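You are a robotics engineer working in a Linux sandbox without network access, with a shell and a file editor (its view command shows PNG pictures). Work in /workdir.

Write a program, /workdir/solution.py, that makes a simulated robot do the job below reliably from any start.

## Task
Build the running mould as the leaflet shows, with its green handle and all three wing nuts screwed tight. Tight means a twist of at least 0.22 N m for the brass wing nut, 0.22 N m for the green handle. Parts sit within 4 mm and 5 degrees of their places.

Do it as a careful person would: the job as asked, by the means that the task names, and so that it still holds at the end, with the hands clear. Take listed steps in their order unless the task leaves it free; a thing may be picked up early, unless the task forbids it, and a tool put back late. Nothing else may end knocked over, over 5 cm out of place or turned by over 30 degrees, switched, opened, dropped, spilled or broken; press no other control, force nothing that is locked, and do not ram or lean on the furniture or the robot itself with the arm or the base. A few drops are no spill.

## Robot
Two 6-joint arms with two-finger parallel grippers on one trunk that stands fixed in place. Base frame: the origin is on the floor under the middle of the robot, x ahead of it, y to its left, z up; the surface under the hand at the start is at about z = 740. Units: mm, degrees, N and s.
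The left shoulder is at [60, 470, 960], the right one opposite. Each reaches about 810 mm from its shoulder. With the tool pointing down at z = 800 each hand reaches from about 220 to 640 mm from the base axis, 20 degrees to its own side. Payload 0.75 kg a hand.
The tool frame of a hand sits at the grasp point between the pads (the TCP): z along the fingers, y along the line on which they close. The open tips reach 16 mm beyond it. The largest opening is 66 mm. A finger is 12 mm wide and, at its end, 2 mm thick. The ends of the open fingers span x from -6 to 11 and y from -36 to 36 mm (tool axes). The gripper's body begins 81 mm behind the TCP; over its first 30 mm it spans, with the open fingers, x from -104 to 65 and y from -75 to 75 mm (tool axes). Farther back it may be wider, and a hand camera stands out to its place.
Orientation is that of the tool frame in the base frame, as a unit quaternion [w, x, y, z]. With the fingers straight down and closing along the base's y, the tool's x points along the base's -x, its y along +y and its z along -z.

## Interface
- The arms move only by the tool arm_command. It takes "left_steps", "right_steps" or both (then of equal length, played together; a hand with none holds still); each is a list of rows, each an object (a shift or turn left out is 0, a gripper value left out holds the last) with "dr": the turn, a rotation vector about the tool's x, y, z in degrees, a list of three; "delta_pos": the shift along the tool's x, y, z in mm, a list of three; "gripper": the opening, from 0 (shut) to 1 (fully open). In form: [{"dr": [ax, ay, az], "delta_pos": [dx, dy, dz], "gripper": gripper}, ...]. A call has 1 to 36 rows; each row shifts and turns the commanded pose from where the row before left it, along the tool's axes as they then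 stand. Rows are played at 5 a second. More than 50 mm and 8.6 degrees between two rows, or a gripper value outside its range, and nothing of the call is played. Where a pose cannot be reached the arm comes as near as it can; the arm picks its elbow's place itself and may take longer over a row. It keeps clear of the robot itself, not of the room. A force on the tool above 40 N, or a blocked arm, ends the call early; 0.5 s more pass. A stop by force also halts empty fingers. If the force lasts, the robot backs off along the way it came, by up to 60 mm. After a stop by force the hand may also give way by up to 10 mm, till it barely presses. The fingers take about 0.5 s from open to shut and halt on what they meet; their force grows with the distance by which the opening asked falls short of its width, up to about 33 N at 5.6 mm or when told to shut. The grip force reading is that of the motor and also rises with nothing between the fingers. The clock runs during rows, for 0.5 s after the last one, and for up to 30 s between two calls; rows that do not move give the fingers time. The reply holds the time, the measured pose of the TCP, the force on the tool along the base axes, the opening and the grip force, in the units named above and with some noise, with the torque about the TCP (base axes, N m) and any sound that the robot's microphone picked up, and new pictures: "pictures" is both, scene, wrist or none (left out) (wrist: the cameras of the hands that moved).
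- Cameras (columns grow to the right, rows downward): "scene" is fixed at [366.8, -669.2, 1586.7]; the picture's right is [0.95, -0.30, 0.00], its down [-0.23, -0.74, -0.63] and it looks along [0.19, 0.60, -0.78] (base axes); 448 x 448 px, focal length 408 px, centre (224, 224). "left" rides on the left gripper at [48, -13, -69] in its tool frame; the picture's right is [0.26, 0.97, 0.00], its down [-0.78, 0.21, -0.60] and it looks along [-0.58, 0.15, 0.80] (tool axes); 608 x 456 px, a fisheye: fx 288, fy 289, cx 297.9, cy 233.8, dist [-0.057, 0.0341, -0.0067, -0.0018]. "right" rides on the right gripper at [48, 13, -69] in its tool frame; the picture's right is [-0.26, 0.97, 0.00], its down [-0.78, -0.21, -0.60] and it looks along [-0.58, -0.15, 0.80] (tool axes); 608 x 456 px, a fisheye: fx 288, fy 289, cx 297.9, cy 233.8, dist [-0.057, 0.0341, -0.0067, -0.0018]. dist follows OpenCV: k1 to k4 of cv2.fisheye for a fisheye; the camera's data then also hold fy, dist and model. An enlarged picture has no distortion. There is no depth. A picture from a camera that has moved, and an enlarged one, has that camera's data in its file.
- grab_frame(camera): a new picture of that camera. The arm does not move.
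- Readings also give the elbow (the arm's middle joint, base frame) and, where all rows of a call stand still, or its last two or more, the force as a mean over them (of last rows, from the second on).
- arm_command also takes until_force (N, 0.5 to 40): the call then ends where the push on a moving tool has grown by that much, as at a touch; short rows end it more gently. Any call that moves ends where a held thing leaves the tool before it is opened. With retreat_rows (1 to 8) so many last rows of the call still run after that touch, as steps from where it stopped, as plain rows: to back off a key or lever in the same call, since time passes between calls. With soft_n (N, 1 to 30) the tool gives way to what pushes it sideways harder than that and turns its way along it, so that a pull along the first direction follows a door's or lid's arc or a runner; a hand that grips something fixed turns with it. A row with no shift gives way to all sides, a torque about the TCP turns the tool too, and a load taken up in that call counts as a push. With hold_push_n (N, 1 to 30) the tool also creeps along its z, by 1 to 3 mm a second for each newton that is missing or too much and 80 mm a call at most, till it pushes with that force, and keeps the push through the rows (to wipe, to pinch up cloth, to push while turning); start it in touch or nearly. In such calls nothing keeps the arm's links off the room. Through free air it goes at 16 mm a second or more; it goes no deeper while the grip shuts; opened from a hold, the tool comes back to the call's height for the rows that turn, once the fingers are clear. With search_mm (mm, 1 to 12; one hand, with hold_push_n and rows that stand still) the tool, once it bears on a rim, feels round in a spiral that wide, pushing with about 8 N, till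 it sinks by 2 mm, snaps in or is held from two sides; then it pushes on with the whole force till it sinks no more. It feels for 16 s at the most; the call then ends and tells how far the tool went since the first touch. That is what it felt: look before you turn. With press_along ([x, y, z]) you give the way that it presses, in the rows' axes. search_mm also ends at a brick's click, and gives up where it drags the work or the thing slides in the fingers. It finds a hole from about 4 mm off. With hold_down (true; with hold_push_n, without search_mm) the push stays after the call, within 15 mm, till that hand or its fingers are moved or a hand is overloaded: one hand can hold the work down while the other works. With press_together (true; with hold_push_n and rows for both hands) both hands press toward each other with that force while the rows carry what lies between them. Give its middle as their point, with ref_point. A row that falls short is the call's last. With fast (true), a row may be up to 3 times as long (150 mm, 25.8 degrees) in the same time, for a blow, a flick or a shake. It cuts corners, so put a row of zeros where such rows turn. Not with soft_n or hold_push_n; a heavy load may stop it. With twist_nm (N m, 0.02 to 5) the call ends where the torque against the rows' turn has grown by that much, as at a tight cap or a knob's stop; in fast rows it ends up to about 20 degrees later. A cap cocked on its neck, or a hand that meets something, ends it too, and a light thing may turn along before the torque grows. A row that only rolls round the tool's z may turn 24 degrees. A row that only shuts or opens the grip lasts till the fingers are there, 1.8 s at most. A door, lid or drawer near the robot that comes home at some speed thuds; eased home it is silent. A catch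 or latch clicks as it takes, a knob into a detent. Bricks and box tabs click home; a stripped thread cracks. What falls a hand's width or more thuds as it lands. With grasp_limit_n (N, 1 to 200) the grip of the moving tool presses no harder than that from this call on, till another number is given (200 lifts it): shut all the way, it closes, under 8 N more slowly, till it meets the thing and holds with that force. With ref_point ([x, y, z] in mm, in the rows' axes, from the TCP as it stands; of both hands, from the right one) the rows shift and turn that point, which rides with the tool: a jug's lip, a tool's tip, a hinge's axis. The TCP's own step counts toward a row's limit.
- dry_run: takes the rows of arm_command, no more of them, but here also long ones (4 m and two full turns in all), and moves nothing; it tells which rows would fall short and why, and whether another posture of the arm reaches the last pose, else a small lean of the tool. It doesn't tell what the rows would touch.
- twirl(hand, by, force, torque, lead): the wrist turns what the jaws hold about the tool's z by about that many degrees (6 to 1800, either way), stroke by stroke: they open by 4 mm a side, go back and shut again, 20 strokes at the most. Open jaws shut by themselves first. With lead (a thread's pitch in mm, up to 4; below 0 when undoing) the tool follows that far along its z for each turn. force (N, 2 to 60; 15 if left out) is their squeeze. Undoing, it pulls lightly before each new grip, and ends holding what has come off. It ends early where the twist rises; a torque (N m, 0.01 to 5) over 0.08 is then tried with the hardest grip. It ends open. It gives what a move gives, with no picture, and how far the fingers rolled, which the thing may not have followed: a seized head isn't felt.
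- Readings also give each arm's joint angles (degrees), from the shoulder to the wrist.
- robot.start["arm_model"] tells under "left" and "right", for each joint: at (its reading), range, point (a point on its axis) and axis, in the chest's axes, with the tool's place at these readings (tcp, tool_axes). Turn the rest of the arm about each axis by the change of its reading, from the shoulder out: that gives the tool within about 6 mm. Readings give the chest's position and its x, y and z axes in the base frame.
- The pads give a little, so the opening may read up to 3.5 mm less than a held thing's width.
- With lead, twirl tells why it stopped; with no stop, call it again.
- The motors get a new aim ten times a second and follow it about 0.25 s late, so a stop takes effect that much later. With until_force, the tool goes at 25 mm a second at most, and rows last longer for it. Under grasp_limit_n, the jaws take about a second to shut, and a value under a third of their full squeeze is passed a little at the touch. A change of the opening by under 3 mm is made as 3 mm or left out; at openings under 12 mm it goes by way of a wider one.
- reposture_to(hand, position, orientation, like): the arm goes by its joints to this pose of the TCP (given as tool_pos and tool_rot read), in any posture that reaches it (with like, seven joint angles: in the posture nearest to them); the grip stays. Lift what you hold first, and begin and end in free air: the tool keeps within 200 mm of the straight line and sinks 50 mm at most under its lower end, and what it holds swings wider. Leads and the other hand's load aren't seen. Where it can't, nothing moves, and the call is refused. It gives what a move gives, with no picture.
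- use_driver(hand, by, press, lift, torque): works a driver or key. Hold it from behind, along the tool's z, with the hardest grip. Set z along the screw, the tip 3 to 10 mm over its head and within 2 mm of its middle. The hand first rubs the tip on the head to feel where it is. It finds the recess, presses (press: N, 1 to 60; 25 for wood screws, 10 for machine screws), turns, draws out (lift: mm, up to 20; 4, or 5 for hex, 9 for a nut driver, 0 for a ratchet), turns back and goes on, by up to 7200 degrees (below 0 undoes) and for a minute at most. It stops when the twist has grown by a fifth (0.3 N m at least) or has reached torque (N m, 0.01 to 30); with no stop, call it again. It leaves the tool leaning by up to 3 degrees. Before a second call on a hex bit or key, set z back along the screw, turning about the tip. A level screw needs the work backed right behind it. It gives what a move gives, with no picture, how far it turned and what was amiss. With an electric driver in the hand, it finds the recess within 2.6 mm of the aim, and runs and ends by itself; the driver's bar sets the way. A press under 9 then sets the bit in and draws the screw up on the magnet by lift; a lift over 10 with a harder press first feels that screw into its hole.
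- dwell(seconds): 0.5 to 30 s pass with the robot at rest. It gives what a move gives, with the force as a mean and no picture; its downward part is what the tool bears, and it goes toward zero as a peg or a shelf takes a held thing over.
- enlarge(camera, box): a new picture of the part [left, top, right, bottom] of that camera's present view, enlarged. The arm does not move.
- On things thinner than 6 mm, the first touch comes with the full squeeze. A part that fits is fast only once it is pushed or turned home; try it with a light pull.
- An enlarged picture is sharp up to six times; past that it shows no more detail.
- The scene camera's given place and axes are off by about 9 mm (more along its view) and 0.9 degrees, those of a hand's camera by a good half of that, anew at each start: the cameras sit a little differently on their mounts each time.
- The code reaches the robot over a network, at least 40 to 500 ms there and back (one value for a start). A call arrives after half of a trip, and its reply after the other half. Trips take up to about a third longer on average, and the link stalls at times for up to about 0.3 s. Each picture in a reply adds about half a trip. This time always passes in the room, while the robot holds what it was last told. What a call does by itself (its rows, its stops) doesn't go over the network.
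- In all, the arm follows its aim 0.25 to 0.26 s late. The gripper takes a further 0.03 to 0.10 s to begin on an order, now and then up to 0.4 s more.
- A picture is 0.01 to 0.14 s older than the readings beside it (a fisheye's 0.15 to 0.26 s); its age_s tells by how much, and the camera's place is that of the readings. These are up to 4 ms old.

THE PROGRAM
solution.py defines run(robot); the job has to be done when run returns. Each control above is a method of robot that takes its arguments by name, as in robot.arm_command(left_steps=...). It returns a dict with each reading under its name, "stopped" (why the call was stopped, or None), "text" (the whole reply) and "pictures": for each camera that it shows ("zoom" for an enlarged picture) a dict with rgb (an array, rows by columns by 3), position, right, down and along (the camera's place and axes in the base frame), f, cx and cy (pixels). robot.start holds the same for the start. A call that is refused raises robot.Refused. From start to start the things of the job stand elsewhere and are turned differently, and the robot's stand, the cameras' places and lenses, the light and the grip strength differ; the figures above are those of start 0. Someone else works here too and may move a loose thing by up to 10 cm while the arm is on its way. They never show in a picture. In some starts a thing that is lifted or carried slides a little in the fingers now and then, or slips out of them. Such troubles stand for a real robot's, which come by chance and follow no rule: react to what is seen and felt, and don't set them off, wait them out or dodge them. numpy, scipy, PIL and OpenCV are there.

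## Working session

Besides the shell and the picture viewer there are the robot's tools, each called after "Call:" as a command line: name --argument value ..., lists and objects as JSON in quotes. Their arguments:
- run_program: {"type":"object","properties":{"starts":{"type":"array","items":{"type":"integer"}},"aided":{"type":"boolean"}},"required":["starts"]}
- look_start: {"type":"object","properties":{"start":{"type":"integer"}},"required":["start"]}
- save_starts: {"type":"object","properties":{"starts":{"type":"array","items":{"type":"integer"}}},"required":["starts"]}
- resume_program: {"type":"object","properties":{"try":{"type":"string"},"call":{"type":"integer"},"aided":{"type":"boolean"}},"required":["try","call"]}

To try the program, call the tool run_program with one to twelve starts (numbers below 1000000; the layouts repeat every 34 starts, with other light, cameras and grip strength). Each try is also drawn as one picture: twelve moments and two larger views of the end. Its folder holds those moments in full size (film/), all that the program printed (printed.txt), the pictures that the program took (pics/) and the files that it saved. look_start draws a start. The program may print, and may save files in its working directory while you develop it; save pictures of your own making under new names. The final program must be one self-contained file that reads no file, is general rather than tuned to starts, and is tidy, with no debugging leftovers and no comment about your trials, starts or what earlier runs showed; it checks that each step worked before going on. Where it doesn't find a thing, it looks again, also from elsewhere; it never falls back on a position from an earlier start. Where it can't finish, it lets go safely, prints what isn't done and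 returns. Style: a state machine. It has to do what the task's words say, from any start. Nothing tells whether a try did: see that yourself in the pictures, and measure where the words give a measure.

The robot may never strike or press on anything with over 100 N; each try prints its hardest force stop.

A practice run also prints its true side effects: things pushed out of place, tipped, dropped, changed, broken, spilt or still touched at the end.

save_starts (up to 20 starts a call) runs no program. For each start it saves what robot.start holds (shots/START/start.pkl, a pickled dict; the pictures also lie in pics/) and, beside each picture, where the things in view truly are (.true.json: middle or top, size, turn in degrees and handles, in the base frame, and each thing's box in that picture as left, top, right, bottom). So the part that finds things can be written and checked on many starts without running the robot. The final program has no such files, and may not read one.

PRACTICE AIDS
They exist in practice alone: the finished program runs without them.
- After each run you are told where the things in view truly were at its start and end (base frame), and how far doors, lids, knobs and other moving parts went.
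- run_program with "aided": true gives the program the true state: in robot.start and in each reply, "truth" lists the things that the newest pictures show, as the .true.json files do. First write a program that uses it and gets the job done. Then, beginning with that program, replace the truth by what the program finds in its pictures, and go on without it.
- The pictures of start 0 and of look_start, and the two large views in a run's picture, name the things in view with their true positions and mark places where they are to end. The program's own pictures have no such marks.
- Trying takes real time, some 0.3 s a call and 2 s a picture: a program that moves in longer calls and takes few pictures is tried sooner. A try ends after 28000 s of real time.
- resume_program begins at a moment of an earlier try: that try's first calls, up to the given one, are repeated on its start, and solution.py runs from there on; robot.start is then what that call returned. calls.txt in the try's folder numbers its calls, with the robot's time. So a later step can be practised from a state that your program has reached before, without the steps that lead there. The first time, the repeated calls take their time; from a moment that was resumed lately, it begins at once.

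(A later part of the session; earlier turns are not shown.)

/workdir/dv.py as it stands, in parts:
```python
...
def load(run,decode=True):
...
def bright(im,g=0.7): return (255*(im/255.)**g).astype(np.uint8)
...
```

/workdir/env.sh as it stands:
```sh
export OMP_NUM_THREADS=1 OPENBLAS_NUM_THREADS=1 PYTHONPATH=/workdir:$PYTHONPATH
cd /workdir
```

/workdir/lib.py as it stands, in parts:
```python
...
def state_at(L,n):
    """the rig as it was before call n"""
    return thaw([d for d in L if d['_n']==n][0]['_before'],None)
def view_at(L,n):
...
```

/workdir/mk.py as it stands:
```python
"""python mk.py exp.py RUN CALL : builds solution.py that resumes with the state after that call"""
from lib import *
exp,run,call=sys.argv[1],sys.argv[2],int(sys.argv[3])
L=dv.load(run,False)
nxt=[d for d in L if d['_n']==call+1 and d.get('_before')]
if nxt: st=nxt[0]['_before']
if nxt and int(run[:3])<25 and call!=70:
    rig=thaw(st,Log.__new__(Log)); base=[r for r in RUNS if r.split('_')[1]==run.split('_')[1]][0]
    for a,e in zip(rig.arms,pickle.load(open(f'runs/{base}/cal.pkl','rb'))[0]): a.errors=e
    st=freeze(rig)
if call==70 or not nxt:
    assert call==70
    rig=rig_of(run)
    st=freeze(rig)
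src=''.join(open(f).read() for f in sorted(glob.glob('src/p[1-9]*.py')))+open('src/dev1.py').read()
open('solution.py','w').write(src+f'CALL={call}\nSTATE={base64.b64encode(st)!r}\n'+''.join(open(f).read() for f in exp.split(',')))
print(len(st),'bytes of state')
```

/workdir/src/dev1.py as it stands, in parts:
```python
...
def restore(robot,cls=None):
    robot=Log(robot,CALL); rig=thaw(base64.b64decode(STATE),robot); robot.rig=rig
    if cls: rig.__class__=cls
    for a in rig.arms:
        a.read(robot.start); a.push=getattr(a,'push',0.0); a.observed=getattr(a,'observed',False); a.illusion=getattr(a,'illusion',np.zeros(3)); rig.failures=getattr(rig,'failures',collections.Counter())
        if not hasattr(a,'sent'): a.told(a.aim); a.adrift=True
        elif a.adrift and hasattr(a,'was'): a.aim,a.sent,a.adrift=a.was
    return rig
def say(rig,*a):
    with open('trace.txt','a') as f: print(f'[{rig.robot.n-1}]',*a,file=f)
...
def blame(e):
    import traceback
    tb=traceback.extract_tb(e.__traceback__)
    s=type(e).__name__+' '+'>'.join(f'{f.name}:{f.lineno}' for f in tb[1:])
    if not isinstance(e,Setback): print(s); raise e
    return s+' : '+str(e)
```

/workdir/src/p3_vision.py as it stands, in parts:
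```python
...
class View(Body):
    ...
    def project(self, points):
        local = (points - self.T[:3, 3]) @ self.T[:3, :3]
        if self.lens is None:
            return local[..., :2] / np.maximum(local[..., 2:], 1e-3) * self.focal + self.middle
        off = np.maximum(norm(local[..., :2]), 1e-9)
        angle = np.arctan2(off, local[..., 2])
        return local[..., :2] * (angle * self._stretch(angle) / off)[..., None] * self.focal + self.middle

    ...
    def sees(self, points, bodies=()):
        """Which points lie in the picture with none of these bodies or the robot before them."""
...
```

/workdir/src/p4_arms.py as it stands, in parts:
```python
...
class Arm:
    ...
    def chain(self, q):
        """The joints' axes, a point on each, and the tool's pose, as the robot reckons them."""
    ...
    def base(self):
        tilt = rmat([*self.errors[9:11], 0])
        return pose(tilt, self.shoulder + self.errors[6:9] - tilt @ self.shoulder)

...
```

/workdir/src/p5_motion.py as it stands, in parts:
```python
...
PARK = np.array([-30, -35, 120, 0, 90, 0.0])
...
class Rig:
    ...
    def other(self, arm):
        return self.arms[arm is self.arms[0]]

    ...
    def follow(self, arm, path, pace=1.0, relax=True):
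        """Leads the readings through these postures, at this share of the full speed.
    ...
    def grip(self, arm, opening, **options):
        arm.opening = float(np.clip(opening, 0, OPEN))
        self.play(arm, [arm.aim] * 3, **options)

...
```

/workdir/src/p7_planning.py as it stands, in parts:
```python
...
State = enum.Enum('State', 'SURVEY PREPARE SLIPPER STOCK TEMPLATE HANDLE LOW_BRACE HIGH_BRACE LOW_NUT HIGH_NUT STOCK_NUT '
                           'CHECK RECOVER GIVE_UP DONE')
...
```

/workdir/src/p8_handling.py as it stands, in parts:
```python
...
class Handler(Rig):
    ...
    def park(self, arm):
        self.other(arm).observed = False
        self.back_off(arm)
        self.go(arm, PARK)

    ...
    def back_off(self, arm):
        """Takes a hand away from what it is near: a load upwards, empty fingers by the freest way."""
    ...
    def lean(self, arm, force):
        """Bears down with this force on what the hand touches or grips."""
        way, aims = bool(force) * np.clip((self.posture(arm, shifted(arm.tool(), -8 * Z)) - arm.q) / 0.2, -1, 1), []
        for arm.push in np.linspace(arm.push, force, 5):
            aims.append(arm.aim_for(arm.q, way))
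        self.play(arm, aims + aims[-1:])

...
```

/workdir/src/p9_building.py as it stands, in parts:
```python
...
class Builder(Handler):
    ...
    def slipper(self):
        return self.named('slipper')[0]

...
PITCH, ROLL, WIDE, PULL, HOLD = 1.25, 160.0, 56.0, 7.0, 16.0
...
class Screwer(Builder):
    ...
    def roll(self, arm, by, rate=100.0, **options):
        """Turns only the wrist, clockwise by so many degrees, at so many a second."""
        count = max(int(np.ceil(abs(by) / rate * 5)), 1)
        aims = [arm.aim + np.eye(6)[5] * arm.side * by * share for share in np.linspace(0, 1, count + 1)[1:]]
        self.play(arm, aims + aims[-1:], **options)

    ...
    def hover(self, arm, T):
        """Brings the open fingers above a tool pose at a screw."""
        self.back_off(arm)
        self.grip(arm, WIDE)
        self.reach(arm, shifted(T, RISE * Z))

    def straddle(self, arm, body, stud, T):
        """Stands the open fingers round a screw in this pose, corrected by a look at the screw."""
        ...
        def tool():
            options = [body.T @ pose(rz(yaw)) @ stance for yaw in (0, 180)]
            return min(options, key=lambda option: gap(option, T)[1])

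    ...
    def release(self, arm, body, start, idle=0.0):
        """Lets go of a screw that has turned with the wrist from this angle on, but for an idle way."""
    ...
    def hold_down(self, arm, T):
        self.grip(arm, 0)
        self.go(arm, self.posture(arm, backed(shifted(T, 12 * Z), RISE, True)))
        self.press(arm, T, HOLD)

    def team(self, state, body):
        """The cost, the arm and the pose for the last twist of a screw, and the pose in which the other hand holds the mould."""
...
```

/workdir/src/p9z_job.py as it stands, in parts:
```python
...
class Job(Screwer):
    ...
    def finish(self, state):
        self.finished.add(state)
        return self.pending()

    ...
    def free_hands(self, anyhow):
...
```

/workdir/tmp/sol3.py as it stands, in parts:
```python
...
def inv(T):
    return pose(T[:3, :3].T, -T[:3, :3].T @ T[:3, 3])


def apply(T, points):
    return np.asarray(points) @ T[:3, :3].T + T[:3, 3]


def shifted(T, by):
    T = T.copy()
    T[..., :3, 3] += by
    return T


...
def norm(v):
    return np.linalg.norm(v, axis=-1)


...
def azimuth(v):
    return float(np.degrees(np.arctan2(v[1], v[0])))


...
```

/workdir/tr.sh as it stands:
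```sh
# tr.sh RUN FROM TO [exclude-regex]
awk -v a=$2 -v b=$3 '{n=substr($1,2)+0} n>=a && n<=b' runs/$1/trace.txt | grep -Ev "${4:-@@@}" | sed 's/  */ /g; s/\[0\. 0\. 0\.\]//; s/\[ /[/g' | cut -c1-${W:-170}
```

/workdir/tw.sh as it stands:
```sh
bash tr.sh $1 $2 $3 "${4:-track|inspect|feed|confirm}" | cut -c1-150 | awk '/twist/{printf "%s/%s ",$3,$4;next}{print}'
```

```bash
. /workdir/env.sh; cd /workdir; cat > src/e9.py <<'EOF'
def run(robot):
    rig=restore(robot,Job); robot=rig.robot
    body=rig.parts[State.HANDLE]; state=State.HANDLE; stud='centre'
    cost,arm,T,prop=rig.team(state,body); holder=rig.other(arm)
    try:
        rig.hover(arm,T); rig.hold_down(holder,prop)
        for deeper,push in ((0,3),(0,3),(7,3),(13,3),(7,0),(7,12),(0,12),(13,0)):
            rig.straddle(arm,body,stud,shifted(T,-deeper*Z))
            rig.grip(arm,0); rig.lean(arm,push); start=arm.q[5]; hard=0; p0=arm.tool()[:3,3]; out=[]
            say(rig,'grip',deeper,push,arm.width,robot.last[arm.name+'_grip_force'])
            while hard<10 and abs(arm.q[5]-start)<132 and norm((arm.tool()[:3,3]-p0)[:2])<4:
                if not holder.push: rig.lean(holder,HOLD)
                rig.roll(arm,4 if arm.twist>.25 else 10,25); hard+=arm.twist>.25
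                out.append(f'{arm.side*(arm.q[5]-start):.0f}/{arm.twist:.2f}/{arm.side*(arm.aim[5]-arm.q[5]):.2f}')
            say(rig,' '.join(out),'drift',arm.tool()[:3,3]-p0,arm.width)
            rig.release(arm,body,start)
        rig.back_off(arm); rig.back_off(holder)
    except Setback as e:
        say(rig,blame(e)); rig.free_hands(False)
    for a in rig.arms: rig.park(a)
    for a in rig.arms:
        q=np.array([-30,-35,120,0,8,0.0])
        rig.follow(a,[q]); say(rig,'tool z',a.tool()[:3,2])
        rig.roll(a,-160)
        for way in (1,-1):
            out=[]
            for i in range(16):
                rig.roll(a,20*way,50)
                out.append(f"{a.side*a.q[5]:.0f}/{np.dot(robot.last[a.name+'_wrist_torque'],a.chain(a.q)[2][:3,2]):.2f}/{a.side*(a.aim[5]-a.q[5]):.2f}")
            say(rig,a.name,way,' '.join(out))
        rig.follow(a,[PARK])
    finish(rig)
EOF
timeout 200 python mk.py src/e9.py 046_start25 477
```

```text
5797 bytes of state
```

Call:
resume_program --try "046_start25" --call 477 --aided true

```text
start 25: the program ran to its end; ended at 914 s after 91 calls; force stops 0; side effects: none; picture: runs/047_start25/film.png
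truly, at the start (base frame, mm): mould slipper middle [470.0, -7.0, 791.0], turned -28.0 degrees; mould stock middle [519.0, 141.0, 791.0], turned -104.0 degrees; zinc template middle [398.0, 373.0, 783.0], turned -33.0 degrees; red brace middle [447.0, -196.0, 746.0], turned -37.0 degrees; red brace middle [335.0, -437.0, 746.0], turned -53.0 degrees; green handle middle [595.0, -163.0, 757.0], turned 156.0 degrees; brass wing nut middle [669.0, -350.0, 748.0], turned -159.0 degrees; brass wing nut middle [461.0, -402.0, 748.0], turned -44.0 degrees; brass wing nut middle [275.0, -207.0, 748.0], turned -34.0 degrees; template rest middle [363.0, 315.0, 781.0], turned -100.0 degrees; leaflet middle [768.0, -80.0, 873.0], turned -96.0 degrees
truly, at the end (base frame, mm): mould slipper middle [463.0, -93.0, 800.0], turned -152.0 degrees; mould stock middle [495.0, -150.0, 797.0], turned -151.0 degrees; zinc template middle [500.0, -160.0, 782.0], turned -150.0 degrees; red brace middle [434.0, -176.0, 746.0], turned -36.0 degrees; red brace middle [335.0, -437.0, 746.0], turned -53.0 degrees; green handle middle [470.0, -100.0, 843.0], turned 12.0 degrees; brass wing nut middle [669.0, -350.0, 748.0], turned -159.0 degrees; brass wing nut middle [461.0, -402.0, 748.0], turned -44.0 degrees; brass wing nut middle [275.0, -207.0, 748.0], turned -34.0 degrees; template rest middle [363.0, 315.0, 781.0], turned -100.0 degrees
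```

```bash
. /workdir/env.sh; cd /workdir; cat runs/047_start25/printed.txt; grep -v "track\|sight" runs/047_start25/trace.txt | cut -c1-420
```

```text
[490] pressing [13.42 -6.84 19.24] 53.95
[498] tool z [ 0.87  0.48 -0.07]
[515] left 1 -141/-0.06/0.93 -119/-0.02/-1.35 -101/-0.02/0.72 -81/-0.02/0.91 -61/0.01/1.19 -41/-0.04/1.29 -20/0.04/0.00 -2/-0.03/1.94 20/-0.01/0.40 41/0.01/-1.27 59/-0.01/1.44 77/-0.01/3.11 99/-0.01/0.73 117/0.06/2.61 139/-0.01/1.30 158/-0.07/1.83
[531] left -1 139/0.01/0.71 123/0.01/-3.28 98/0.06/1.51 82/0.01/-1.77 64/0.12/-3.57 40/0.01/0.18 23/0.18/-2.66 0/-0.03/-0.20 -19/0.05/-1.49 -38/0.00/-2.42 -59/0.08/-1.07 -81/0.02/0.79 -101/-0.02/0.71 -121/0.04/1.19 -140/-0.03/-0.46 -159/-0.03/-0.89
[533] tool z [ 0.87 -0.48 -0.07]
[550] right 1 -145/-0.11/5.46 -125/-0.17/5.28 -104/-0.03/3.52 -83/-0.03/3.29 -63/-0.04/3.19 -44/-0.05/3.88 -22/0.01/2.11 -8/-0.04/8.18 11/-0.04/8.58 35/0.05/5.49 56/-0.04/3.70 75/-0.04/4.97 95/-0.01/4.70 115/-0.04/4.58 132/-0.04/8.45 155/-0.13/5.30
[566] right -1 141/0.09/-1.41 122/0.11/-1.63 99/0.11/0.79 78/0.07/1.70 58/0.02/2.28 36/0.01/4.17 18/0.03/1.96 2/0.05/-1.80 -21/0.09/0.68 -42/0.03/2.17 -61/0.03/1.19 -82/0.05/1.76 -101/0.02/0.77 -120/0.13/-0.21 -140/0.05/0.41 -158/0.10/-1.68
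```

```bash
. /workdir/env.sh; cd /workdir; grep "Lost\|Setback" runs/047_start25/trace.txt; sed -i 's/    cost,arm,T,prop=rig.team(state,body)/    [rig.grip(a,WIDE) for a in rig.arms]\n    cost,arm,T,prop=rig.team(state,body)/; s/q=np.array(\[-30,-35,120,0,8,0.0\])/q=np.array([-30,-35,70,0,55,0.0])/' src/e9.py; timeout 200 python mk.py src/e9.py 046_start25 477
```

```text
[492] Lost straddle:2366>sight:2326>watch:2134>track:2121 : the slipper is not where it was
5797 bytes of state
```

Call:
resume_program --try "046_start25" --call 477 --aided true

```text
start 25: the program ran to its end; ended at 1106 s after 243 calls; force stops 0; side effects: none; picture: runs/048_start25/film.png
truly, at the start (base frame, mm): mould slipper middle [470.0, -7.0, 791.0], turned -28.0 degrees; mould stock middle [519.0, 141.0, 791.0], turned -104.0 degrees; zinc template middle [398.0, 373.0, 783.0], turned -33.0 degrees; red brace middle [447.0, -196.0, 746.0], turned -37.0 degrees; red brace middle [335.0, -437.0, 746.0], turned -53.0 degrees; green handle middle [595.0, -163.0, 757.0], turned 156.0 degrees; brass wing nut middle [669.0, -350.0, 748.0], turned -159.0 degrees; brass wing nut middle [461.0, -402.0, 748.0], turned -44.0 degrees; brass wing nut middle [275.0, -207.0, 748.0], turned -34.0 degrees; template rest middle [363.0, 315.0, 781.0], turned -100.0 degrees; leaflet middle [768.0, -80.0, 873.0], turned -96.0 degrees
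truly, at the end (base frame, mm): mould slipper middle [360.0, 0.0, 791.0], turned -128.0 degrees; mould stock middle [412.0, -40.0, 791.0], turned -127.0 degrees; zinc template middle [421.0, -47.0, 777.0], turned -127.0 degrees; red brace middle [442.0, -202.0, 746.0], turned -32.0 degrees; red brace middle [335.0, -437.0, 746.0], turned -53.0 degrees; green handle middle [366.0, -5.0, 834.0], turned 140.0 degrees; brass wing nut middle [669.0, -350.0, 748.0], turned -159.0 degrees; brass wing nut middle [461.0, -402.0, 748.0], turned -44.0 degrees; brass wing nut middle [275.0, -207.0, 748.0], turned -34.0 degrees; template rest middle [363.0, 315.0, 781.0], turned -100.0 degrees
```

```bash
. /workdir/env.sh; cd /workdir; grep -v "\] track\|\] sight" runs/048_start25/trace.txt | cut -c1-420
```

```text
[489] pressing [0.61 1.79 0.35] 53.95
[497] grip 0 3 34.2 19.8
[511] 9/0.09/0.51 19/0.06/0.50 30/0.05/0.22 40/0.07/0.32 49/0.10/0.50 59/0.11/0.54 70/0.16/0.39 80/0.13/0.41 90/0.10/0.22 99/0.14/0.49 109/0.10/0.60 119/0.12/0.50 130/0.15/0.18 139/0.15/0.58 drift [-0.26  0.26 -0.64] 34.2
[511] stroke -24.45 139.36 0.15 34.20
[518] grip 0 3 34.2 19.7
[536] 10/0.08/0.29 20/0.13/0.38 30/0.10/0.50 39/0.08/0.61 50/0.14/0.39 60/0.13/0.43 70/0.15/0.51 79/0.19/0.58 89/0.39/1.23 93/0.32/1.01 97/0.31/0.97 101/0.30/1.01 105/0.47/1.09 109/0.40/0.91 113/0.32/0.98 117/0.32/0.68 121/0.39/0.80 125/0.39/0.91 drift [-0.56  0.26 -1.58] 34.6
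[536] stroke -25.58 125.10 0.39 34.60
[545] grip 7 3 34.6 19.7
[555] 9/0.37/0.92 13/0.37/1.02 17/0.45/1.44 21/0.47/1.34 25/0.29/0.93 29/0.35/0.79 33/0.37/1.03 37/0.37/1.21 41/0.41/1.03 45/0.46/1.21 drift [ 2.65  2.32 -1.15] 34.2
[555] stroke -23.71 44.78 0.46 34.20
[564] grip 13 3 32.3 19.8
[572] 9/0.65/1.38 13/0.63/1.45 17/0.56/1.13 21/0.54/1.27 25/0.54/1.20 29/0.63/1.43 33/0.50/1.05 37/0.51/0.91 drift [ 2.33  3.41 -1.25] 31.5
[572] stroke -25.71 37.08 0.51 31.50
[583] grip 7 0 34.2 19.6
[584] 9/0.42/1.05 drift [ 4.69  3.54 -0.87] 33.4
[584] stroke -24.70 8.95 0.42 33.40
[594] grip 7 12 33.4 19.9
[604] 8/0.60/1.63 13/0.73/1.46 16/0.71/1.70 21/0.61/1.19 24/0.70/1.67 28/0.62/1.60 33/0.51/1.22 37/0.65/1.30 41/0.42/1.30 45/0.39/1.22 drift [ 2.93  1.64 -2.09] 32.7
[604] stroke -31.47 44.78 0.39 32.70
[614] grip 0 12 34.6 20.0
[624] 9/0.43/0.94 13/0.31/0.93 17/0.36/1.17 21/0.34/0.68 25/0.32/0.77 29/0.31/0.66 33/0.39/0.84 37/0.36/0.83 41/0.36/0.87 45/0.35/1.14 drift [ 1.22  1.33 -2.09] 34.6
[624] stroke -34.38 44.86 0.35 34.60
[635] grip 13 0 32.7 19.6
[643] 9/0.22/0.79 19/0.28/0.61 23/0.26/0.50 27/0.25/0.73 37/0.18/0.84 47/0.19/0.82 57/0.19/0.60 67/0.49/1.01 drift [ 3.76  2.31 -0.13] 32.7
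[643] stroke -37.19 66.99 0.49 32.70
[650] tool z [ 0.85  0.53 -0.02]
[667] left 1 -141/-0.09/0.89 -120/-0.10/0.02 -100/-0.08/0.02 -80/-0.10/0.42 -60/-0.05/0.15 -39/-0.05/-0.51 -20/-0.00/0.05 0/0.04/-0.06 19/-0.03/0.58 40/-0.06/0.34 60/-0.03/0.12 79/-0.08/0.74 100/-0.04/-0.48 120/-0.02/-0.19 141/-0.03/-1.05 159/-0.11/0.99
[683] left -1 141/0.02/-1.28 120/0.05/-0.49 101/0.06/-0.52 80/0.07/-0.18 61/0.11/-0.98 40/0.04/-0.19 21/0.11/-0.87 2/0.06/-1.56 -19/0.12/-0.65 -39/0.04/-0.76 -60/0.01/0.02 -80/0.05/0.12 -99/0.09/-0.88 -121/0.06/1.00 -140/0.07/0.32 -159/0.03/-0.59
[685] tool z [ 0.86 -0.51 -0.02]
[702] right 1 -142/0.01/2.09 -122/-0.07/2.47 -101/-0.04/0.80 -81/0.02/1.47 -61/-0.10/1.41 -42/-0.11/2.07 -22/-0.07/2.15 -2/-0.05/1.78 18/-0.04/2.49 38/-0.04/2.35 58/-0.02/2.31 78/-0.08/2.00 99/-0.08/1.07 118/0.03/1.98 137/-0.11/3.09 159/-0.06/1.50
[718] right -1 139/0.03/0.60 120/0.11/0.36 98/0.05/2.20 78/0.04/1.87 57/0.05/2.61 38/-0.06/2.36 18/0.04/1.92 -1/0.05/0.61 -20/0.05/0.12 -41/0.02/0.96 -62/0.07/1.59 -81/0.10/0.98 -101/0.06/1.37 -120/0.11/-0.43 -140/0.07/-0.45 -161/0.07/1.35
```

```bash
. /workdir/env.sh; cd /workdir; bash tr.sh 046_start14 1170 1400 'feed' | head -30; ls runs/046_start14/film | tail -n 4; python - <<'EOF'
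from lib import *
L=dv.load('046_start14',False)
r=state_at(L,1390)
for b in r.bodies: print(b.name,b.T[:3,3],azimuth(b.T[:3,0]),b.base and b.base.name)
print(apply(inv(r.slipper.T),[425,-108,759]))
print([d['_n'] for d in L if d['_name']=='grab_frame' and 1270<d['_n']<1320])
EOF
```

```text
[1176] track 0.82 705 [0.05 0.19 -0.3 -0.08] stock yaw 0.42
[1176] == LOW_NUT cpu 270 wall 2320
[1176] nut rS(548,-194|t2) rD(535,-312|t0) rD(535,-312|t45) rD(540,-160|t45) rD(540,-160|t0) rG(401,-81|t0)
[1181] confirm nut 0.72 [-0.17 0.16 -0.24 -0.12 -1.9 -0.77]
[1185] confirm nut 0.72 [-0.26 0.16 0.07 -0. 0.1 0.01]
[1190] inspect nut 0.87 [-0.1 0.26 0.39 0.14 0.27 -0.06] 39.40 
[1190] nut rD(540,-150|t0) rD(540,-150|t45) rD(540,-160|t45) rD(540,-160|t0) rG(401,-81|t0)
[1193] inspect nut 0.84 [-0.06 0.05 0.18 -0.33 0.23 -0.16] 39.40 
[1199] confirm nut 0.73 [-1.09 1.09 -0.68 1.52 -16.62 -0.02]
[1199] nut rS(539,-149|t17) rA(413,-51|t36) lA(413,-51|t101) lD(420,0|t45) rD(420,0|t0) rG(401,-81|t0)
[1203] confirm nut 0.85 [0.74 -0.34 -0.36 -1.56 0.3 -0.02]
[1206] confirm nut 0.73 [0.08 -0.12 -0.28 -1.29 -0.41 -0.97]
[1212] inspect nut 0.81 [-0.68 -0.29 0.15 -0.29 -0.15 0.7 ] 8.70 
[1212] nut rA(413,-51|t36) lA(413,-51|t101) lD(420,0|t45) rD(420,0|t0) rG(401,-81|t0)
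[1215] inspect nut 0.79 [0.19 0.07 -0.19 -0.09 -0.06 -0.49] 8.70 
[1220] taker sees 0.79 [0.66 -0.35 -1.37 -0.97 2.72 0.71]
[1223] taker sees 0.74 [0.1 -0.28 0.21 -0.92 0.53 -0.02]
[1229] inspect nut 0.78 [-0.48 0.65 0.13 -0.93 0.36 0.14] 39.40 
[1229] nut lD(420,0|t45) rD(420,0|t0) rG(401,-81|t0)
[1231] Lost screw_on:2640>bring:2032>put:1947>reach:1852>go:1002>follow:926>play:907 : the nut has slipped out of the fingers
[1231] == RECOVER cpu 277 wall 2457
[1312] track 0.79 2018 [0.22 -0.71 -0.11 0.14] stock yaw 0.42
[1312] in place? 0.10 [-0.12 -0.11 3.96]
[1312] doubt nut 0.18
[1312] Lost recover:2713 : the nut is nowhere to be seen
[1312] == RECOVER cpu 283 wall 2584
[1392] track 0.78 2374 [-0.13 0.31 -0.05 -0.02] stock yaw 0.42
[1392] in place? 0.11 [0.06 0.08 3.77]
[1392] doubt nut 0.22
[1392] Lost recover:2713 : the nut is nowhere to be seen
08_1193s.png
09_1481s.png
10_1729s.png
11_2091s.png
leaflet [748.07 -61.37 740.14] -93.01595028340464 None
stock [312.29 -16.75 739.94] 139.92475240972863 slipper
slipper [317.49 -10.66 739.93] 139.50955518768157 None
brace [230.5  -28.18 824.01] 87.90846799823724 slipper
brace [314.22 -99.67 812.22] 11.60482587918141 slipper
template [312.29 -16.75 739.94] 139.92475240972863 slipper
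rest [387.74 348.59 739.95] 89.54019353804652 None
handle [312.27 -16.51 811.91] 94.97000931133745 slipper
nut [ 454.72 -236.23  747.68] -88.97106227558652 None
nut [ 478.5  -512.84  746.88] 154.82283618186085 None
nut [352.19 -21.41 756.53] 174.31908935660303 None
[-145.02    4.25   18.69]
[1272, 1275, 1278, 1281, 1284, 1287, 1290, 1293, 1296, 1299, 1302, 1306, 1309, 1312, 1317]
```

```bash
. /workdir/env.sh; cd /workdir; python - <<'EOF'
from lib import *
L=dv.load('046_start14',False)
ims=[]
import dv
L=dv.load('046_start14')
p=np.array([425,-108,759.])
c=[]
for d in L:
    if d['_name']=='grab_frame' and 1231<d['_n']<1393:
        v,r=view_at(L,d['_n'])
        if v.sees(p[None],[b for b in r.bodies if b.name!='nut']).all(): c.append((norm(v.centre-p),d['_n'],v))
c.sort(key=lambda x:x[0]); print([(round(a),b) for a,b,_ in c])
for _,n,v in c[:8]:
    u=v.project(p[None])[0].round().astype(int); im=cv2.copyMakeBorder(dv.bright(v.rgb),60,60,60,60,0)[u[1]:u[1]+120,u[0]:u[0]+120]
    ims.append(cv2.resize(im,None,fx=2.5,fy=2.5,interpolation=cv2.INTER_CUBIC))
while len(ims)<8: ims.append(ims[0]*0)
cv2.imwrite('tmp/a.png',np.vstack([np.hstack(ims[:4]),np.hstack(ims[4:])])[...,::-1])
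EOF
```

```text
[(235, 1386), (235, 1306), (347, 1370), (396, 1299), (398, 1335), (418, 1379), (524, 1355), (540, 1265), (550, 1345)]
```

View /workdir/tmp/a.png

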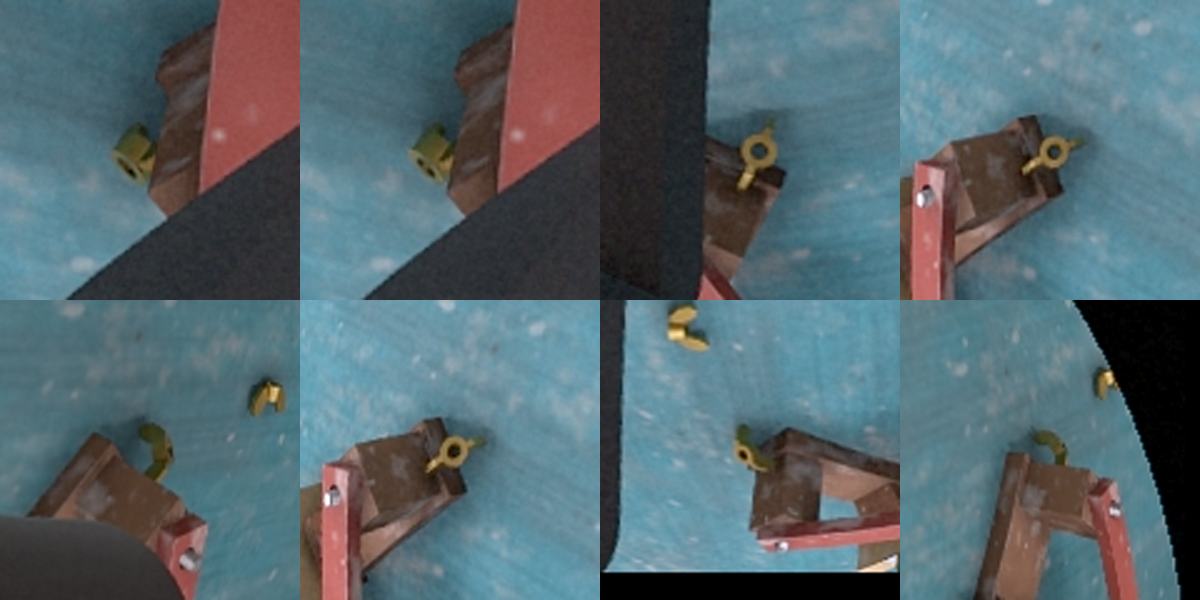

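```bash
. /workdir/env.sh; cd /workdir; grep -E "\] nut [lr]|== |confirm nut" runs/046_start7/trace.txt | sed 's/  */ /g' | awk '{n=substr($1,2)+0} n<200 || (n>1250 && n<1420)' | cut -c1-150 | head -60; cat top.py | head -30
```

```text
[0] == SURVEY cpu 0 wall 0
[72] == PREPARE cpu 59 wall 269
[72] == SLIPPER cpu 165 wall 555
[136] nut rS(460,-26|t15) rA(413,-51|t34) lA(413,-51|t101) lD(540,480|t45)
[140] confirm nut 0.71 [ 0.44 0.5 0.01 -0.36 -0.61 -0.03]
[143] confirm nut 0.77 [0.08 0.37 0.02 0.75 0.23 0.45]
[148] nut rA(413,-51|t33) lA(413,-51|t101) lD(540,480|t45)
[171] nut lD(540,480|t45)
[182] confirm nut 0.79 [ 1.09 0.08 -0.74 -0.77 0.23 0.37]
[182] nut rS(430,-212|t26) rD(455,-232|t25)
[187] confirm nut 0.83 [ 0.97 0.1 0.24 -0.85 -0.87 0.03]
[191] confirm nut 0.81 [-0.33 -0.09 0.4 0.18 1.87 -0.09]
[199] nut rD(455,-232|t27)
[1251] confirm nut 0.72 [ 0.14 -0.01 -0.11 0.01 -0.48 -0.15]
[1255] confirm nut 0.63 [-0.13 0.13 -0.36 0.22 -0.02 0.18]
[1263] nut rD(495,-272|t1) rD(495,-272|t45) rD(500,-280|t45) rD(500,-280|t0) rG(491,-96|t0)
[1272] confirm nut 0.73 [ 1.7 0.97 -1.08 -8.75 13.22 1.14]
[1272] nut rS(497,-271|t16) rD(495,-272|t0) rD(495,-272|t45) rD(500,-280|t45) rD(500,-280|t0) rG(491,-96|t0)
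[1276] confirm nut 0.67 [ 0.04 0.01 -0.18 -0.12 -0.47 -0.04]
[1279] confirm nut 0.67 [ 0.15 -0.17 -0.25 -0.03 -0.65 -0.06]
[1287] nut rD(495,-272|t1) rD(495,-272|t45) rD(500,-280|t45) rD(500,-280|t0) rG(491,-96|t0)
[1299] confirm nut 0.74 [ 0.97 1.79 -0.98 -8.58 13.33 0.99]
[1299] == RECOVER cpu 252 wall 2944
[1368] == STOCK_NUT cpu 256 wall 3043
[1368] nut rS(496,-270|t15) rD(495,-272|t0) rD(495,-272|t45) rD(500,-280|t45) rD(500,-280|t0) rG(491,-98|t0)
[1372] confirm nut 0.73 [ 0.49 0.52 -0.17 -0.43 -0.14 -0.12]
[1378] confirm nut 0.63 [ 0.12 0.13 -0.15 0.53 0.57 -0.19]
[1386] nut rD(495,-272|t4) rD(495,-272|t45) rD(500,-280|t45) rD(500,-280|t0) rG(491,-98|t0)
[1395] confirm nut 0.76 [-0.21 1.14 -0.97 -8.38 13.33 0.8 ]
[1395] nut rS(495,-271|t16) rD(495,-272|t0) rD(495,-272|t45) rD(500,-280|t45) rD(500,-280|t0) rG(491,-98|t0)
[1399] confirm nut 0.75 [-0.12 -0.02 -0.25 -0.74 -0.5 0.2 ]
[1404] confirm nut 0.64 [ 0.13 0.21 -0.23 0.22 -0.12 -0.2 ]
[1410] nut rD(495,-272|t1) rD(495,-272|t45) rD(500,-280|t45) rD(500,-280|t0) rG(491,-98|t0)
from lib import *
def top(rig,site=None,title='',k=0.5):
    im=np.full((int(900*k),int(1400*k),3),30,np.uint8)
    px=lambda P:np.rint(np.c_[(700-P[:,1])*k,(1000-P[:,0])*k]).astype(np.int32)
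    cv2.fillConvexPoly(im,cv2.convexHull(px(rig.bench.corners)),(40,80,90))
    col=dict(slipper=(200,170,120),stock=(220,200,100),template=(220,220,220),brace=(220,60,60),nut=(255,200,0),handle=(60,200,60),rest=(150,110,70),leaflet=(255,255,255))
    for b in rig.bodies:
        for h in b.shape.hulls: cv2.fillConvexPoly(im,cv2.convexHull(px(apply(b.T,h))),col[b.name])
    if site is not None:
        for b in ghosts(site):
            for h in b.shape.hulls: cv2.polylines(im,[cv2.convexHull(px(apply(b.T,h)))],True,(0,255,255),1)
    for a in rig.arms: cv2.circle(im,tuple(px(a.shoulder[None])[0]),int(590*k),(120,120,255),1)
    cv2.putText(im,str(title),(5,20),0,0.7,(255,255,0),2)
    return im
if __name__=='__main__':
    ims=[]
    for run in RUNS:
        n=int(run.split('start')[1])
        if eval(sys.argv[1]):
            rig=rig_of(run); rig.__class__=Job
            ims.append(top(rig,sites(rig,rig.slipper)[0][0],n)[30:400,40:660])
    dv.save('tmp/a.png',ims,2,1.0,['']*len(ims))
```

```bash
. /workdir/env.sh; cd /workdir; python - <<'EOF'
from lib import *
L=dv.load('046_start7',False)
for n in (150,1300):
    r=state_at(L,n); print(n)
    for b in r.bodies: print(' ',b.name,b.T[:3,3].round(),round(azimuth(b.T[:3,0])),b.T[2,:3],b.base and b.base.name)
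print(r.failures.values())
EOF
grep -E "== " runs/046_start7/trace.txt | head -14
```

```text
150
  leaflet [796.  12. 740.] -81 [ 0. -0.  1.] None
  stock [380. 117. 740.] -88 [-0. -0.  1.] None
  slipper [360. -61. 740.] -110 [-0.  0.  1.] None
  brace [ 350. -335.  740.] -74 [-0. -0.  1.] None
  brace [ 599. -284.  740.] 99 [-0. -0.  1.] None
  template [513. 268. 731.] 90 [ 0.93 -0.    0.36] None
  rest [483. 351. 740.] 90 [0. 0. 1.] None
  handle [ 637. -456.  751.] -97 [-0.    0.97  0.22] None
  nut [ 453. -364.  748.] 25 [0.   1.   0.02] None
  nut [412. -50. 967.] 152 [-0.19  0.81  0.55] None
  nut [ 430. -212.  748.] 81 [ 0.01  1.   -0.01] None
1300
  leaflet [796.  12. 740.] -81 [ 0. -0.  1.] None
  stock [367. -51. 740.] -110 [0. 0. 1.] slipper
  slipper [359. -49. 740.] -110 [0. 0. 1.] None
  brace [ 406. -124.  824.] -162 [-0.  0.  1.] slipper
  brace [444. -21. 812.] 122 [-0. -0.  1.] slipper
  template [367. -51. 740.] -110 [0. 0. 1.] slipper
  rest [483. 351. 740.] 90 [0. 0. 1.] None
  handle [367. -51. 812.] -70 [0. 0. 1.] slipper
  nut [ 322. -152.  836.] -110 [-0. -0.  1.] slipper
  nut [397.  55. 824.] -25 [0. 0. 1.] slipper
  nut [ 496. -270.  747.] 31 [-0.27  0.96  0.01] None
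dict_values([0, 1, 1, 0, 0, 0, 0, 0, 0, 0, 0, 0, 0, 0, 0, 0, 0, 0])
[0] == SURVEY cpu 0 wall 0
[72] == PREPARE cpu 59 wall 269
[72] == SLIPPER cpu 165 wall 555
[231] == STOCK cpu 198 wall 909
[315] == TEMPLATE cpu 201 wall 1026
[445] == HANDLE cpu 209 wall 1240
[660] == LOW_BRACE cpu 219 wall 1668
[763] == HIGH_BRACE cpu 225 wall 1805
[848] == LOW_NUT cpu 230 wall 1921
[998] == HIGH_NUT cpu 235 wall 2304
[1171] == STOCK_NUT cpu 243 wall 2748
[1299] == RECOVER cpu 252 wall 2944
[1368] == STOCK_NUT cpu 256 wall 3043
[1494] == RECOVER cpu 265 wall 3229
```

```bash
. /workdir/env.sh; cd /workdir; bash tw.sh 046_start21 646 1100 'feed|inspect' | cut -c1-230 | head -50; sed -n 1,75p src/p3_vision.py | grep -n "class Body" ; grep -n "class Body" -A42 src/p2_shapes.py
```

```text
[646] pressing [1.47 -1.32 0.56] 55.01
[648] track 0.73 519 [0.01 -0.55 -0.16 0.01] stock yaw 0.23
[648] sight handle 0.83 height -7.61 yaw -118.56 [0.19 0.14 -0.42 -0.99]
[651] track 0.75 603 [0.5 -0.14 -0.13 0.14] stock yaw 0.23
[651] sight handle 0.77 height -7.27 yaw -118.37 [0.32 0.11 0.31 0.19]
9.46/0.37 12.98/0.34 17.19/0.38 21.18/0.37 25.02/0.41 29.48/0.35 32.99/0.33 37.28/0.32 40.99/0.47 45.18/0.41 49.28/0.42 53.18/0.40 57.06/0.44 60.96/0.42 64.99/0.43 68.87/0.40 73.08/0.36 77.06/0.38 [672] stroke -150.67 77.06 0.38 3
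[676] track 0.73 589 [-1.62 -0.62 -0.19 -3.09] stock yaw 0.44
[676] sight handle 0.85 height -7.29 yaw 165.74 [0.35 0.02 0.3 1.17]
[688] pressing [0.47 0.29 0.5 ] 57.02
[690] track 0.76 461 [1.09 0.32 -0.08 0.13] stock yaw 0.44
[690] sight handle 0.82 height -7.11 yaw 167.17 [0.02 0.15 0.08 1.43]
[693] track 0.75 475 [-0.11 0.28 0.04 -0.05] stock yaw 0.44
[693] sight handle 0.79 height -6.81 yaw 167.75 [-0.14 -0.04 0.18 0.58]
8.90/0.44 13.30/0.31 16.91/0.37 21.01/0.36 25.03/0.39 29.07/0.42 32.99/0.32 36.98/0.36 40.89/0.43 44.58/0.47 48.85/0.38 53.19/0.34 56.92/0.35 61.29/0.44 64.60/0.45 69.17/0.31 73.11/0.36 77.29/0.17 87.74/0.08 97.67/0.09 106.68/-0.0
[726] Lost screw_on:2643>clamp:2654>tighten:2492><genexpr>:2492>wrench:2473>straddle:2370>sight:2326>watch:2134>track:2121 : the slipper is not where 
[726] == RECOVER cpu 228 wall 1880
[812] doubt slipper 0.04 0.55 [33.24 -8.4 0.04 -0.08 0.03 -0.02]
[812] == HANDLE cpu 236 wall 2018
[816] track 0.74 693 [0.61 0. -0.01 -0.05] stock yaw 0.33
[816] sight handle 0.77 height -7.16 yaw 34.17 [0.14 0.1 0.17 2.53]
[819] track 0.74 835 [-0.01 0.17 0.08 0.02] stock yaw 0.47
[819] sight handle 0.82 height -6.99 yaw 33.59 [-0.12 0.13 0.09 -0.58]
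[824] track 0.74 825 [0.01 -0.33 0.12 0.02] stock yaw 0.48
[827] track 0.72 826 [-0.41 -0.56 0.33 0.08] stock yaw 0.43
[830] track 0.72 826 [-0.11 -0.17 0.13 -0.04] stock yaw 0.45
[833] track 0.73 818 [-0.13 -0.27 0.19 -0.06] stock yaw 0.44
[836] track 0.72 818 [0.57 0.21 0.05 -0. ] stock yaw 0.45
[848] pressing [0.33 -0.89 0.63] 55.01
[850] track 0.73 528 [-1.17 -0.86 -0.24 0.07] stock yaw 0.22
[850] sight handle 0.79 height -7.89 yaw 33.03 [0. 0.09 -0.58 -0.55]
[853] track 0.75 608 [0.28 0.16 -0.1 0.06] stock yaw 0.22
[853] sight handle 0.79 height -7.27 yaw 33.16 [0.27 0.12 0.48 0.12]
9.09/0.35 13.09/0.37 17.26/0.40 21.23/0.36 25.52/0.38 29.10/0.42 33.39/0.37 37.13/0.35 40.90/0.36 45.06/0.46 48.90/0.46 53.08/0.38 57.13/0.39 61.11/0.41 65.00/0.42 68.97/0.42 72.90/0.39 77.23/0.38 [874] stroke -153.18 77.23 0.38 3
[878] track 0.71 610 [-1.92 -1.08 -0.15 -4.67] stock yaw 0.22
[878] sight handle 0.82 height -7.28 yaw -42.16 [0.35 0.07 0.3 1.9 ]
[890] pressing [1.45 -0.7 0.5 ] 57.02
[892] track 0.76 458 [1.02 0.75 -0.11 0.11] stock yaw 0.22
[892] sight handle 0.84 height -7.20 yaw -40.88 [0.03 0.13 0.06 1.29]
[895] track 0.74 472 [0.06 -0.02 -0.03 0.01] stock yaw 0.22
[895] sight handle 0.81 height -7.01 yaw -40.45 [-0.1 -0.04 0.11 0.42]
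9.02/0.37 12.82/0.43 17.49/0.40 20.73/0.36 25.27/0.34 29.04/0.44 33.04/0.37 36.84/0.37 41.23/0.34 45.03/0.39 48.99/0.42 53.43/0.40 57.11/0.35 61.12/0.36 64.93/0.42 69.36/0.43 73.13/0.27 83.14/0.17 93.36/0.05 103.61/0.08 113.31/0.0
[926] Lost screw_on:2643>clamp:2654>tighten:2492><genexpr>:2492>wrench:2473>straddle:2370>sight:2326>watch:2134>track:2121 : the slipper is not where 
[926] == RECOVER cpu 242 wall 2255
[1013] doubt slipper 0.06 0.56 [32.1 -9.89 0.06 -0.11 0.02 -2.08]
[1013] == HANDLE cpu 250 wall 2413
[1017] track 0.74 666 [0.21 0.05 0.01 0.1 ] stock yaw 0.32
[1017] sight handle 0.81 height -7.14 yaw -174.43 [0.11 0.06 0.29 -0.83]
[1020] track 0.73 832 [0.05 0.1 0.03 -0.04] stock yaw 0.41
[1020] sight handle 0.78 height -7.04 yaw -172.59 [-0.1 0.16 0.07 1.84]
[1024] track 0.72 783 [0.03 0.11 0.16 0.01] stock yaw 0.38
3:class Body:
```

```bash
. /workdir/env.sh; cd /workdir; cat src/p3_vision.py
```

```text
# ---------------------------------------------------------------- pictures and fitting

class Body:
    """A shape at a pose; once it is mounted, it moves with its base."""

    def __init__(self, name, shape, T):
        self.name, self.shape, self.base, self.seat = name, shape, None, T

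    @property
    def T(self):
        return self.seat if self.base is None else self.base.T @ self.seat

    @T.setter
    def T(self, T):
        self.seat = T if self.base is None else inv(self.base.T) @ T

    def mount(self, base):
        T, self.base = self.T, base
        self.T = T

    @property
    def centre(self):
        return apply(self.T, self.shape.centre)

    def at(self, T):
        return Body(self.name, self.shape, T)


class View(Body):
    """A picture, the pose of its camera, and the parts of the robot that may be in its way."""

    def __init__(self, picture, T, blinds=()):
        super().__init__('camera', CAMERA, T)
        self.rgb, self.blinds = picture['rgb'], list(blinds)
        self.focal = np.array([picture['f'], picture.get('fy', picture['f'])])
        self.middle = np.array([picture['cx'], picture['cy']]) - 0.5
        self.lens = picture.get('dist')
        self.size = np.array(self.rgb.shape[1::-1])
        self.cache = {}

    @property
    def centre(self):
        return self.T[:3, 3]

    def _stretch(self, angle):
        k, a = self.lens, np.minimum(angle * angle, 1.8)
        return 1 + a * (k[0] + a * (k[1] + a * (k[2] + a * k[3])))

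    def project(self, points):
        local = (points - self.T[:3, 3]) @ self.T[:3, :3]
        if self.lens is None:
            return local[..., :2] / np.maximum(local[..., 2:], 1e-3) * self.focal + self.middle
        off = np.maximum(norm(local[..., :2]), 1e-9)
        angle = np.arctan2(off, local[..., 2])
        return local[..., :2] * (angle * self._stretch(angle) / off)[..., None] * self.focal + self.middle

    def rays(self, pixels):
        flat = (pixels - self.middle) / self.focal
        if self.lens is None:
            local = unit(np.concatenate([flat, np.ones_like(flat[..., :1])], -1))
        else:
            angle = off = np.maximum(norm(flat), 1e-9)[..., None]
            for _ in range(5):
                angle = off / self._stretch(angle)
            local = np.concatenate([flat / off * np.sin(angle), np.cos(angle)], -1)
        return local @ self.T[:3, :3].T

    def ground(self, pixels, z=BENCH):
        rays = self.rays(pixels)
        return self.centre + rays * (z - self.centre[2]) / np.minimum(rays[..., 2:], -1e-3)

    def shows(self, pixels, margin=3):
        inside = ((pixels >= margin) & (pixels < self.size - 1 - margin)).all(-1)
        if self.lens is not None:
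            inside &= norm(pixels - self.middle) < IMAGE_CIRCLE - margin
        return inside

    def sees(self, points, bodies=()):
        """Which points lie in the picture with none of these bodies or the robot before them."""
        seen = self.shows(self.project(points))
        for body, grow in [(b, -0.2) for b in bodies] + [(b, 0.8) for b in self.blinds]:
            towards = body.centre - self.centre
            along = np.clip((points - self.centre) @ towards / norm(points - self.centre) ** 2, 0, 1)
            near = seen & (norm((points - self.centre) * along[:, None] - towards) < body.shape.radius + 2)
            if near.any():
                back = inv(body.T)
                seen[near] = ~body.shape.hides(apply(back, self.centre), apply(back, points[near]), grow)
        return seen

    def smooth(self):
        if 'smooth' not in self.cache:
            self.cache['smooth'] = cv2.GaussianBlur(np.sqrt(self.rgb.astype(np.float32) + 8), (0, 0), 0.7)
        return self.cache['smooth']


IMAGE_CIRCLE = 292
CAMERA = Shape().block(*[(-10, 10)] * 3).done()


def sample(image, pixels):
    """The image between its pixels; pixels has two leading axes."""
    return cv2.remap(image, pixels.astype(np.float32), None, cv2.INTER_LINEAR, borderMode=cv2.BORDER_REPLICATE)


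def edge_points(view, body, bodies, spacing):
    """Points so many pixels apart on the body's visible edges: their edge, share along it and place."""
    edges = body.shape.contours(apply(inv(body.T), view.centre))
    whole = np.flatnonzero(np.isfinite(edges).all((1, 2)))
    ends = apply(body.T, edges[whole])
    lengths = norm(np.diff(unit(ends - view.centre), axis=1))[:, 0] * view.focal[0]
    run = np.concatenate([[0], np.cumsum(lengths)])
    at = np.arange(spacing / 2, run[-1], spacing)
    index = np.searchsorted(run, at) - 1
    share = (at - run[index]) / lengths[index]
    points = ends[index, 0] + share[:, None] * (ends[index, 1] - ends[index, 0])
    seen = view.sees(points, bodies)
    return whole[index[seen]], share[seen], edges[whole[index[seen]]]


class Edges:
    """The steps of colour that a picture shows across a body's edges, up to reach pixels off."""

    def __init__(self, view, body, bodies, reach, spacing=5.0):
        self.view, self.body = view, body
        self.index, self.share, ends = edge_points(view, body, bodies, spacing)
        self.points = ends[:, 0] + self.share[:, None] * (ends[:, 1] - ends[:, 0])
        if not len(ends):
            return
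        self.pixels = view.project(apply(body.T, self.points))
        along = unit(view.project(apply(body.T, self.points + 0.1 * unit(ends[:, 1] - ends[:, 0]))) - self.pixels)
        self.across = along[:, ::-1] * [1, -1]
        offsets = np.arange(-reach - 2, reach + 3)
        line = self.pixels[:, None] + self.across[:, None] * offsets[:, None]
        profile = sum(sample(view.smooth(), line + k * along[:, None]) for k in (-1.5, 0, 1.5)) / 3
        step = norm(profile[:, 2:] - profile[:, :-2])
        left, mid, right = step[:, :-2], step[:, 1:-1], step[:, 2:]
        peak = (mid >= left) & (mid > right) & view.shows(line[:, 2:-2])
        strength = np.where(peak, np.clip((mid - 0.22) / 0.6, 0, 1), 0)
        place = offsets[2:-2] + 0.5 * (right - left) / np.maximum(2 * mid - left - right, 1e-6)
        best = np.argsort(-np.where(peak, mid, 0), 1)[:, :4]
        self.strength = np.take_along_axis(strength, best, 1)
        self.offset = np.take_along_axis(np.where(peak, place, 0), best, 1)

    def misses(self, width):
        """For each point: how far it lies from its likeliest step, and that step's weight."""
        moved = ((self.view.project(apply(self.body.T, self.points)) - self.pixels) * self.across).sum(1)
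        miss = moved[:, None] - self.offset
        weight = self.strength / (1 + (miss / width) ** 2) ** 2
        best = weight.argmax(1)[:, None]
        return np.take_along_axis(miss, best, 1)[:, 0], np.take_along_axis(weight, best, 1)[:, 0]

    def slopes(self):
        """The points in the room, and how their misses grow as they move along its axes."""
        points = apply(self.body.T, self.points)
        pixels = self.view.project(points + 0.01 * np.vstack([np.zeros(3), np.eye(3)])[:, None])
        return points, ((pixels[1:] - pixels[0]) * self.across).sum(-1).T / 0.01


def nudge(thing, step):
    thing.T = shifted(turned(thing.T, rmat(step[3:]), thing.centre), step[:3])


def slack(shifts, turns, axes=np.eye(3), pivot=np.zeros(3)):
    """The weight of a guess that may be off by so much along and about these axes, at a pivot so far from its middle."""
    carry = np.eye(6)
    carry[:3, 3:] = np.radians(np.cross(np.eye(3), pivot)).T
    return carry.T @ block_diag(*(axes @ np.diag(np.ones(3) / np.square(off)) @ axes.T for off in (shifts, turns))) @ carry


def fit(views, loose, fixed=(), reaches=(8, 4, 2), spacing=5.0):
    """Moves bodies till their edges lie on those in the pictures; loose maps each, and any view that may move, to its slack.

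    Returns for each body the share of its edge points that found an edge, and their number.
    """
    things = sorted(loose, key=lambda thing: thing.base is None)
    bodies, seats = [thing for thing in things if thing not in views], [thing.seat for thing in things]
    slot = {thing: slice(6 * i, 6 * i + 6) for i, thing in enumerate(things)}
    prior = block_diag(*(loose[thing] for thing in things))
    for reach in reaches:
        found = [Edges(view, body, bodies + list(fixed), reach, spacing) for view in views for body in bodies]
        found = [edges for edges in found if len(edges.points)]
        for width in (0.7 * reach, 0.45 * reach, 0.35 * reach):
            guesses = [thing.at(thing.T @ inv(thing.seat) @ seat) for thing, seat in zip(things, seats)]
            drift = np.concatenate([np.r_[t.centre - g.centre, rvec(t.T[:3, :3] @ g.T[:3, :3].T)] for t, g in zip(things, guesses)])
            H, g = prior, prior @ drift
            for edges in found:
                miss, weight = edges.misses(width)
                points, slopes = edges.slopes()
                J = np.zeros((len(miss), len(prior)))
                for thing, way in ((edges.body, 1), (edges.body.base, 1), (edges.view, -1)):
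                    if thing in slot:
                        J[:, slot[thing]] = way * np.hstack([slopes, np.radians(np.cross(points - thing.centre, slopes))])
                weight = weight / (0.7 + 0.3 * reach) ** 2
                H, g = H + J.T @ (J * weight[:, None]), g + J.T @ (weight * miss)
            step = -np.linalg.solve(H, g)
            for thing in things:
                nudge(thing, step[slot[thing]])
    result = {}
    for body in bodies:
        weights = np.concatenate([edges.misses(1.5)[1] for edges in found if edges.body is body] + [[]])
        result[body] = float(weights.sum() / max(len(weights), 1)), len(weights)
    return result
```

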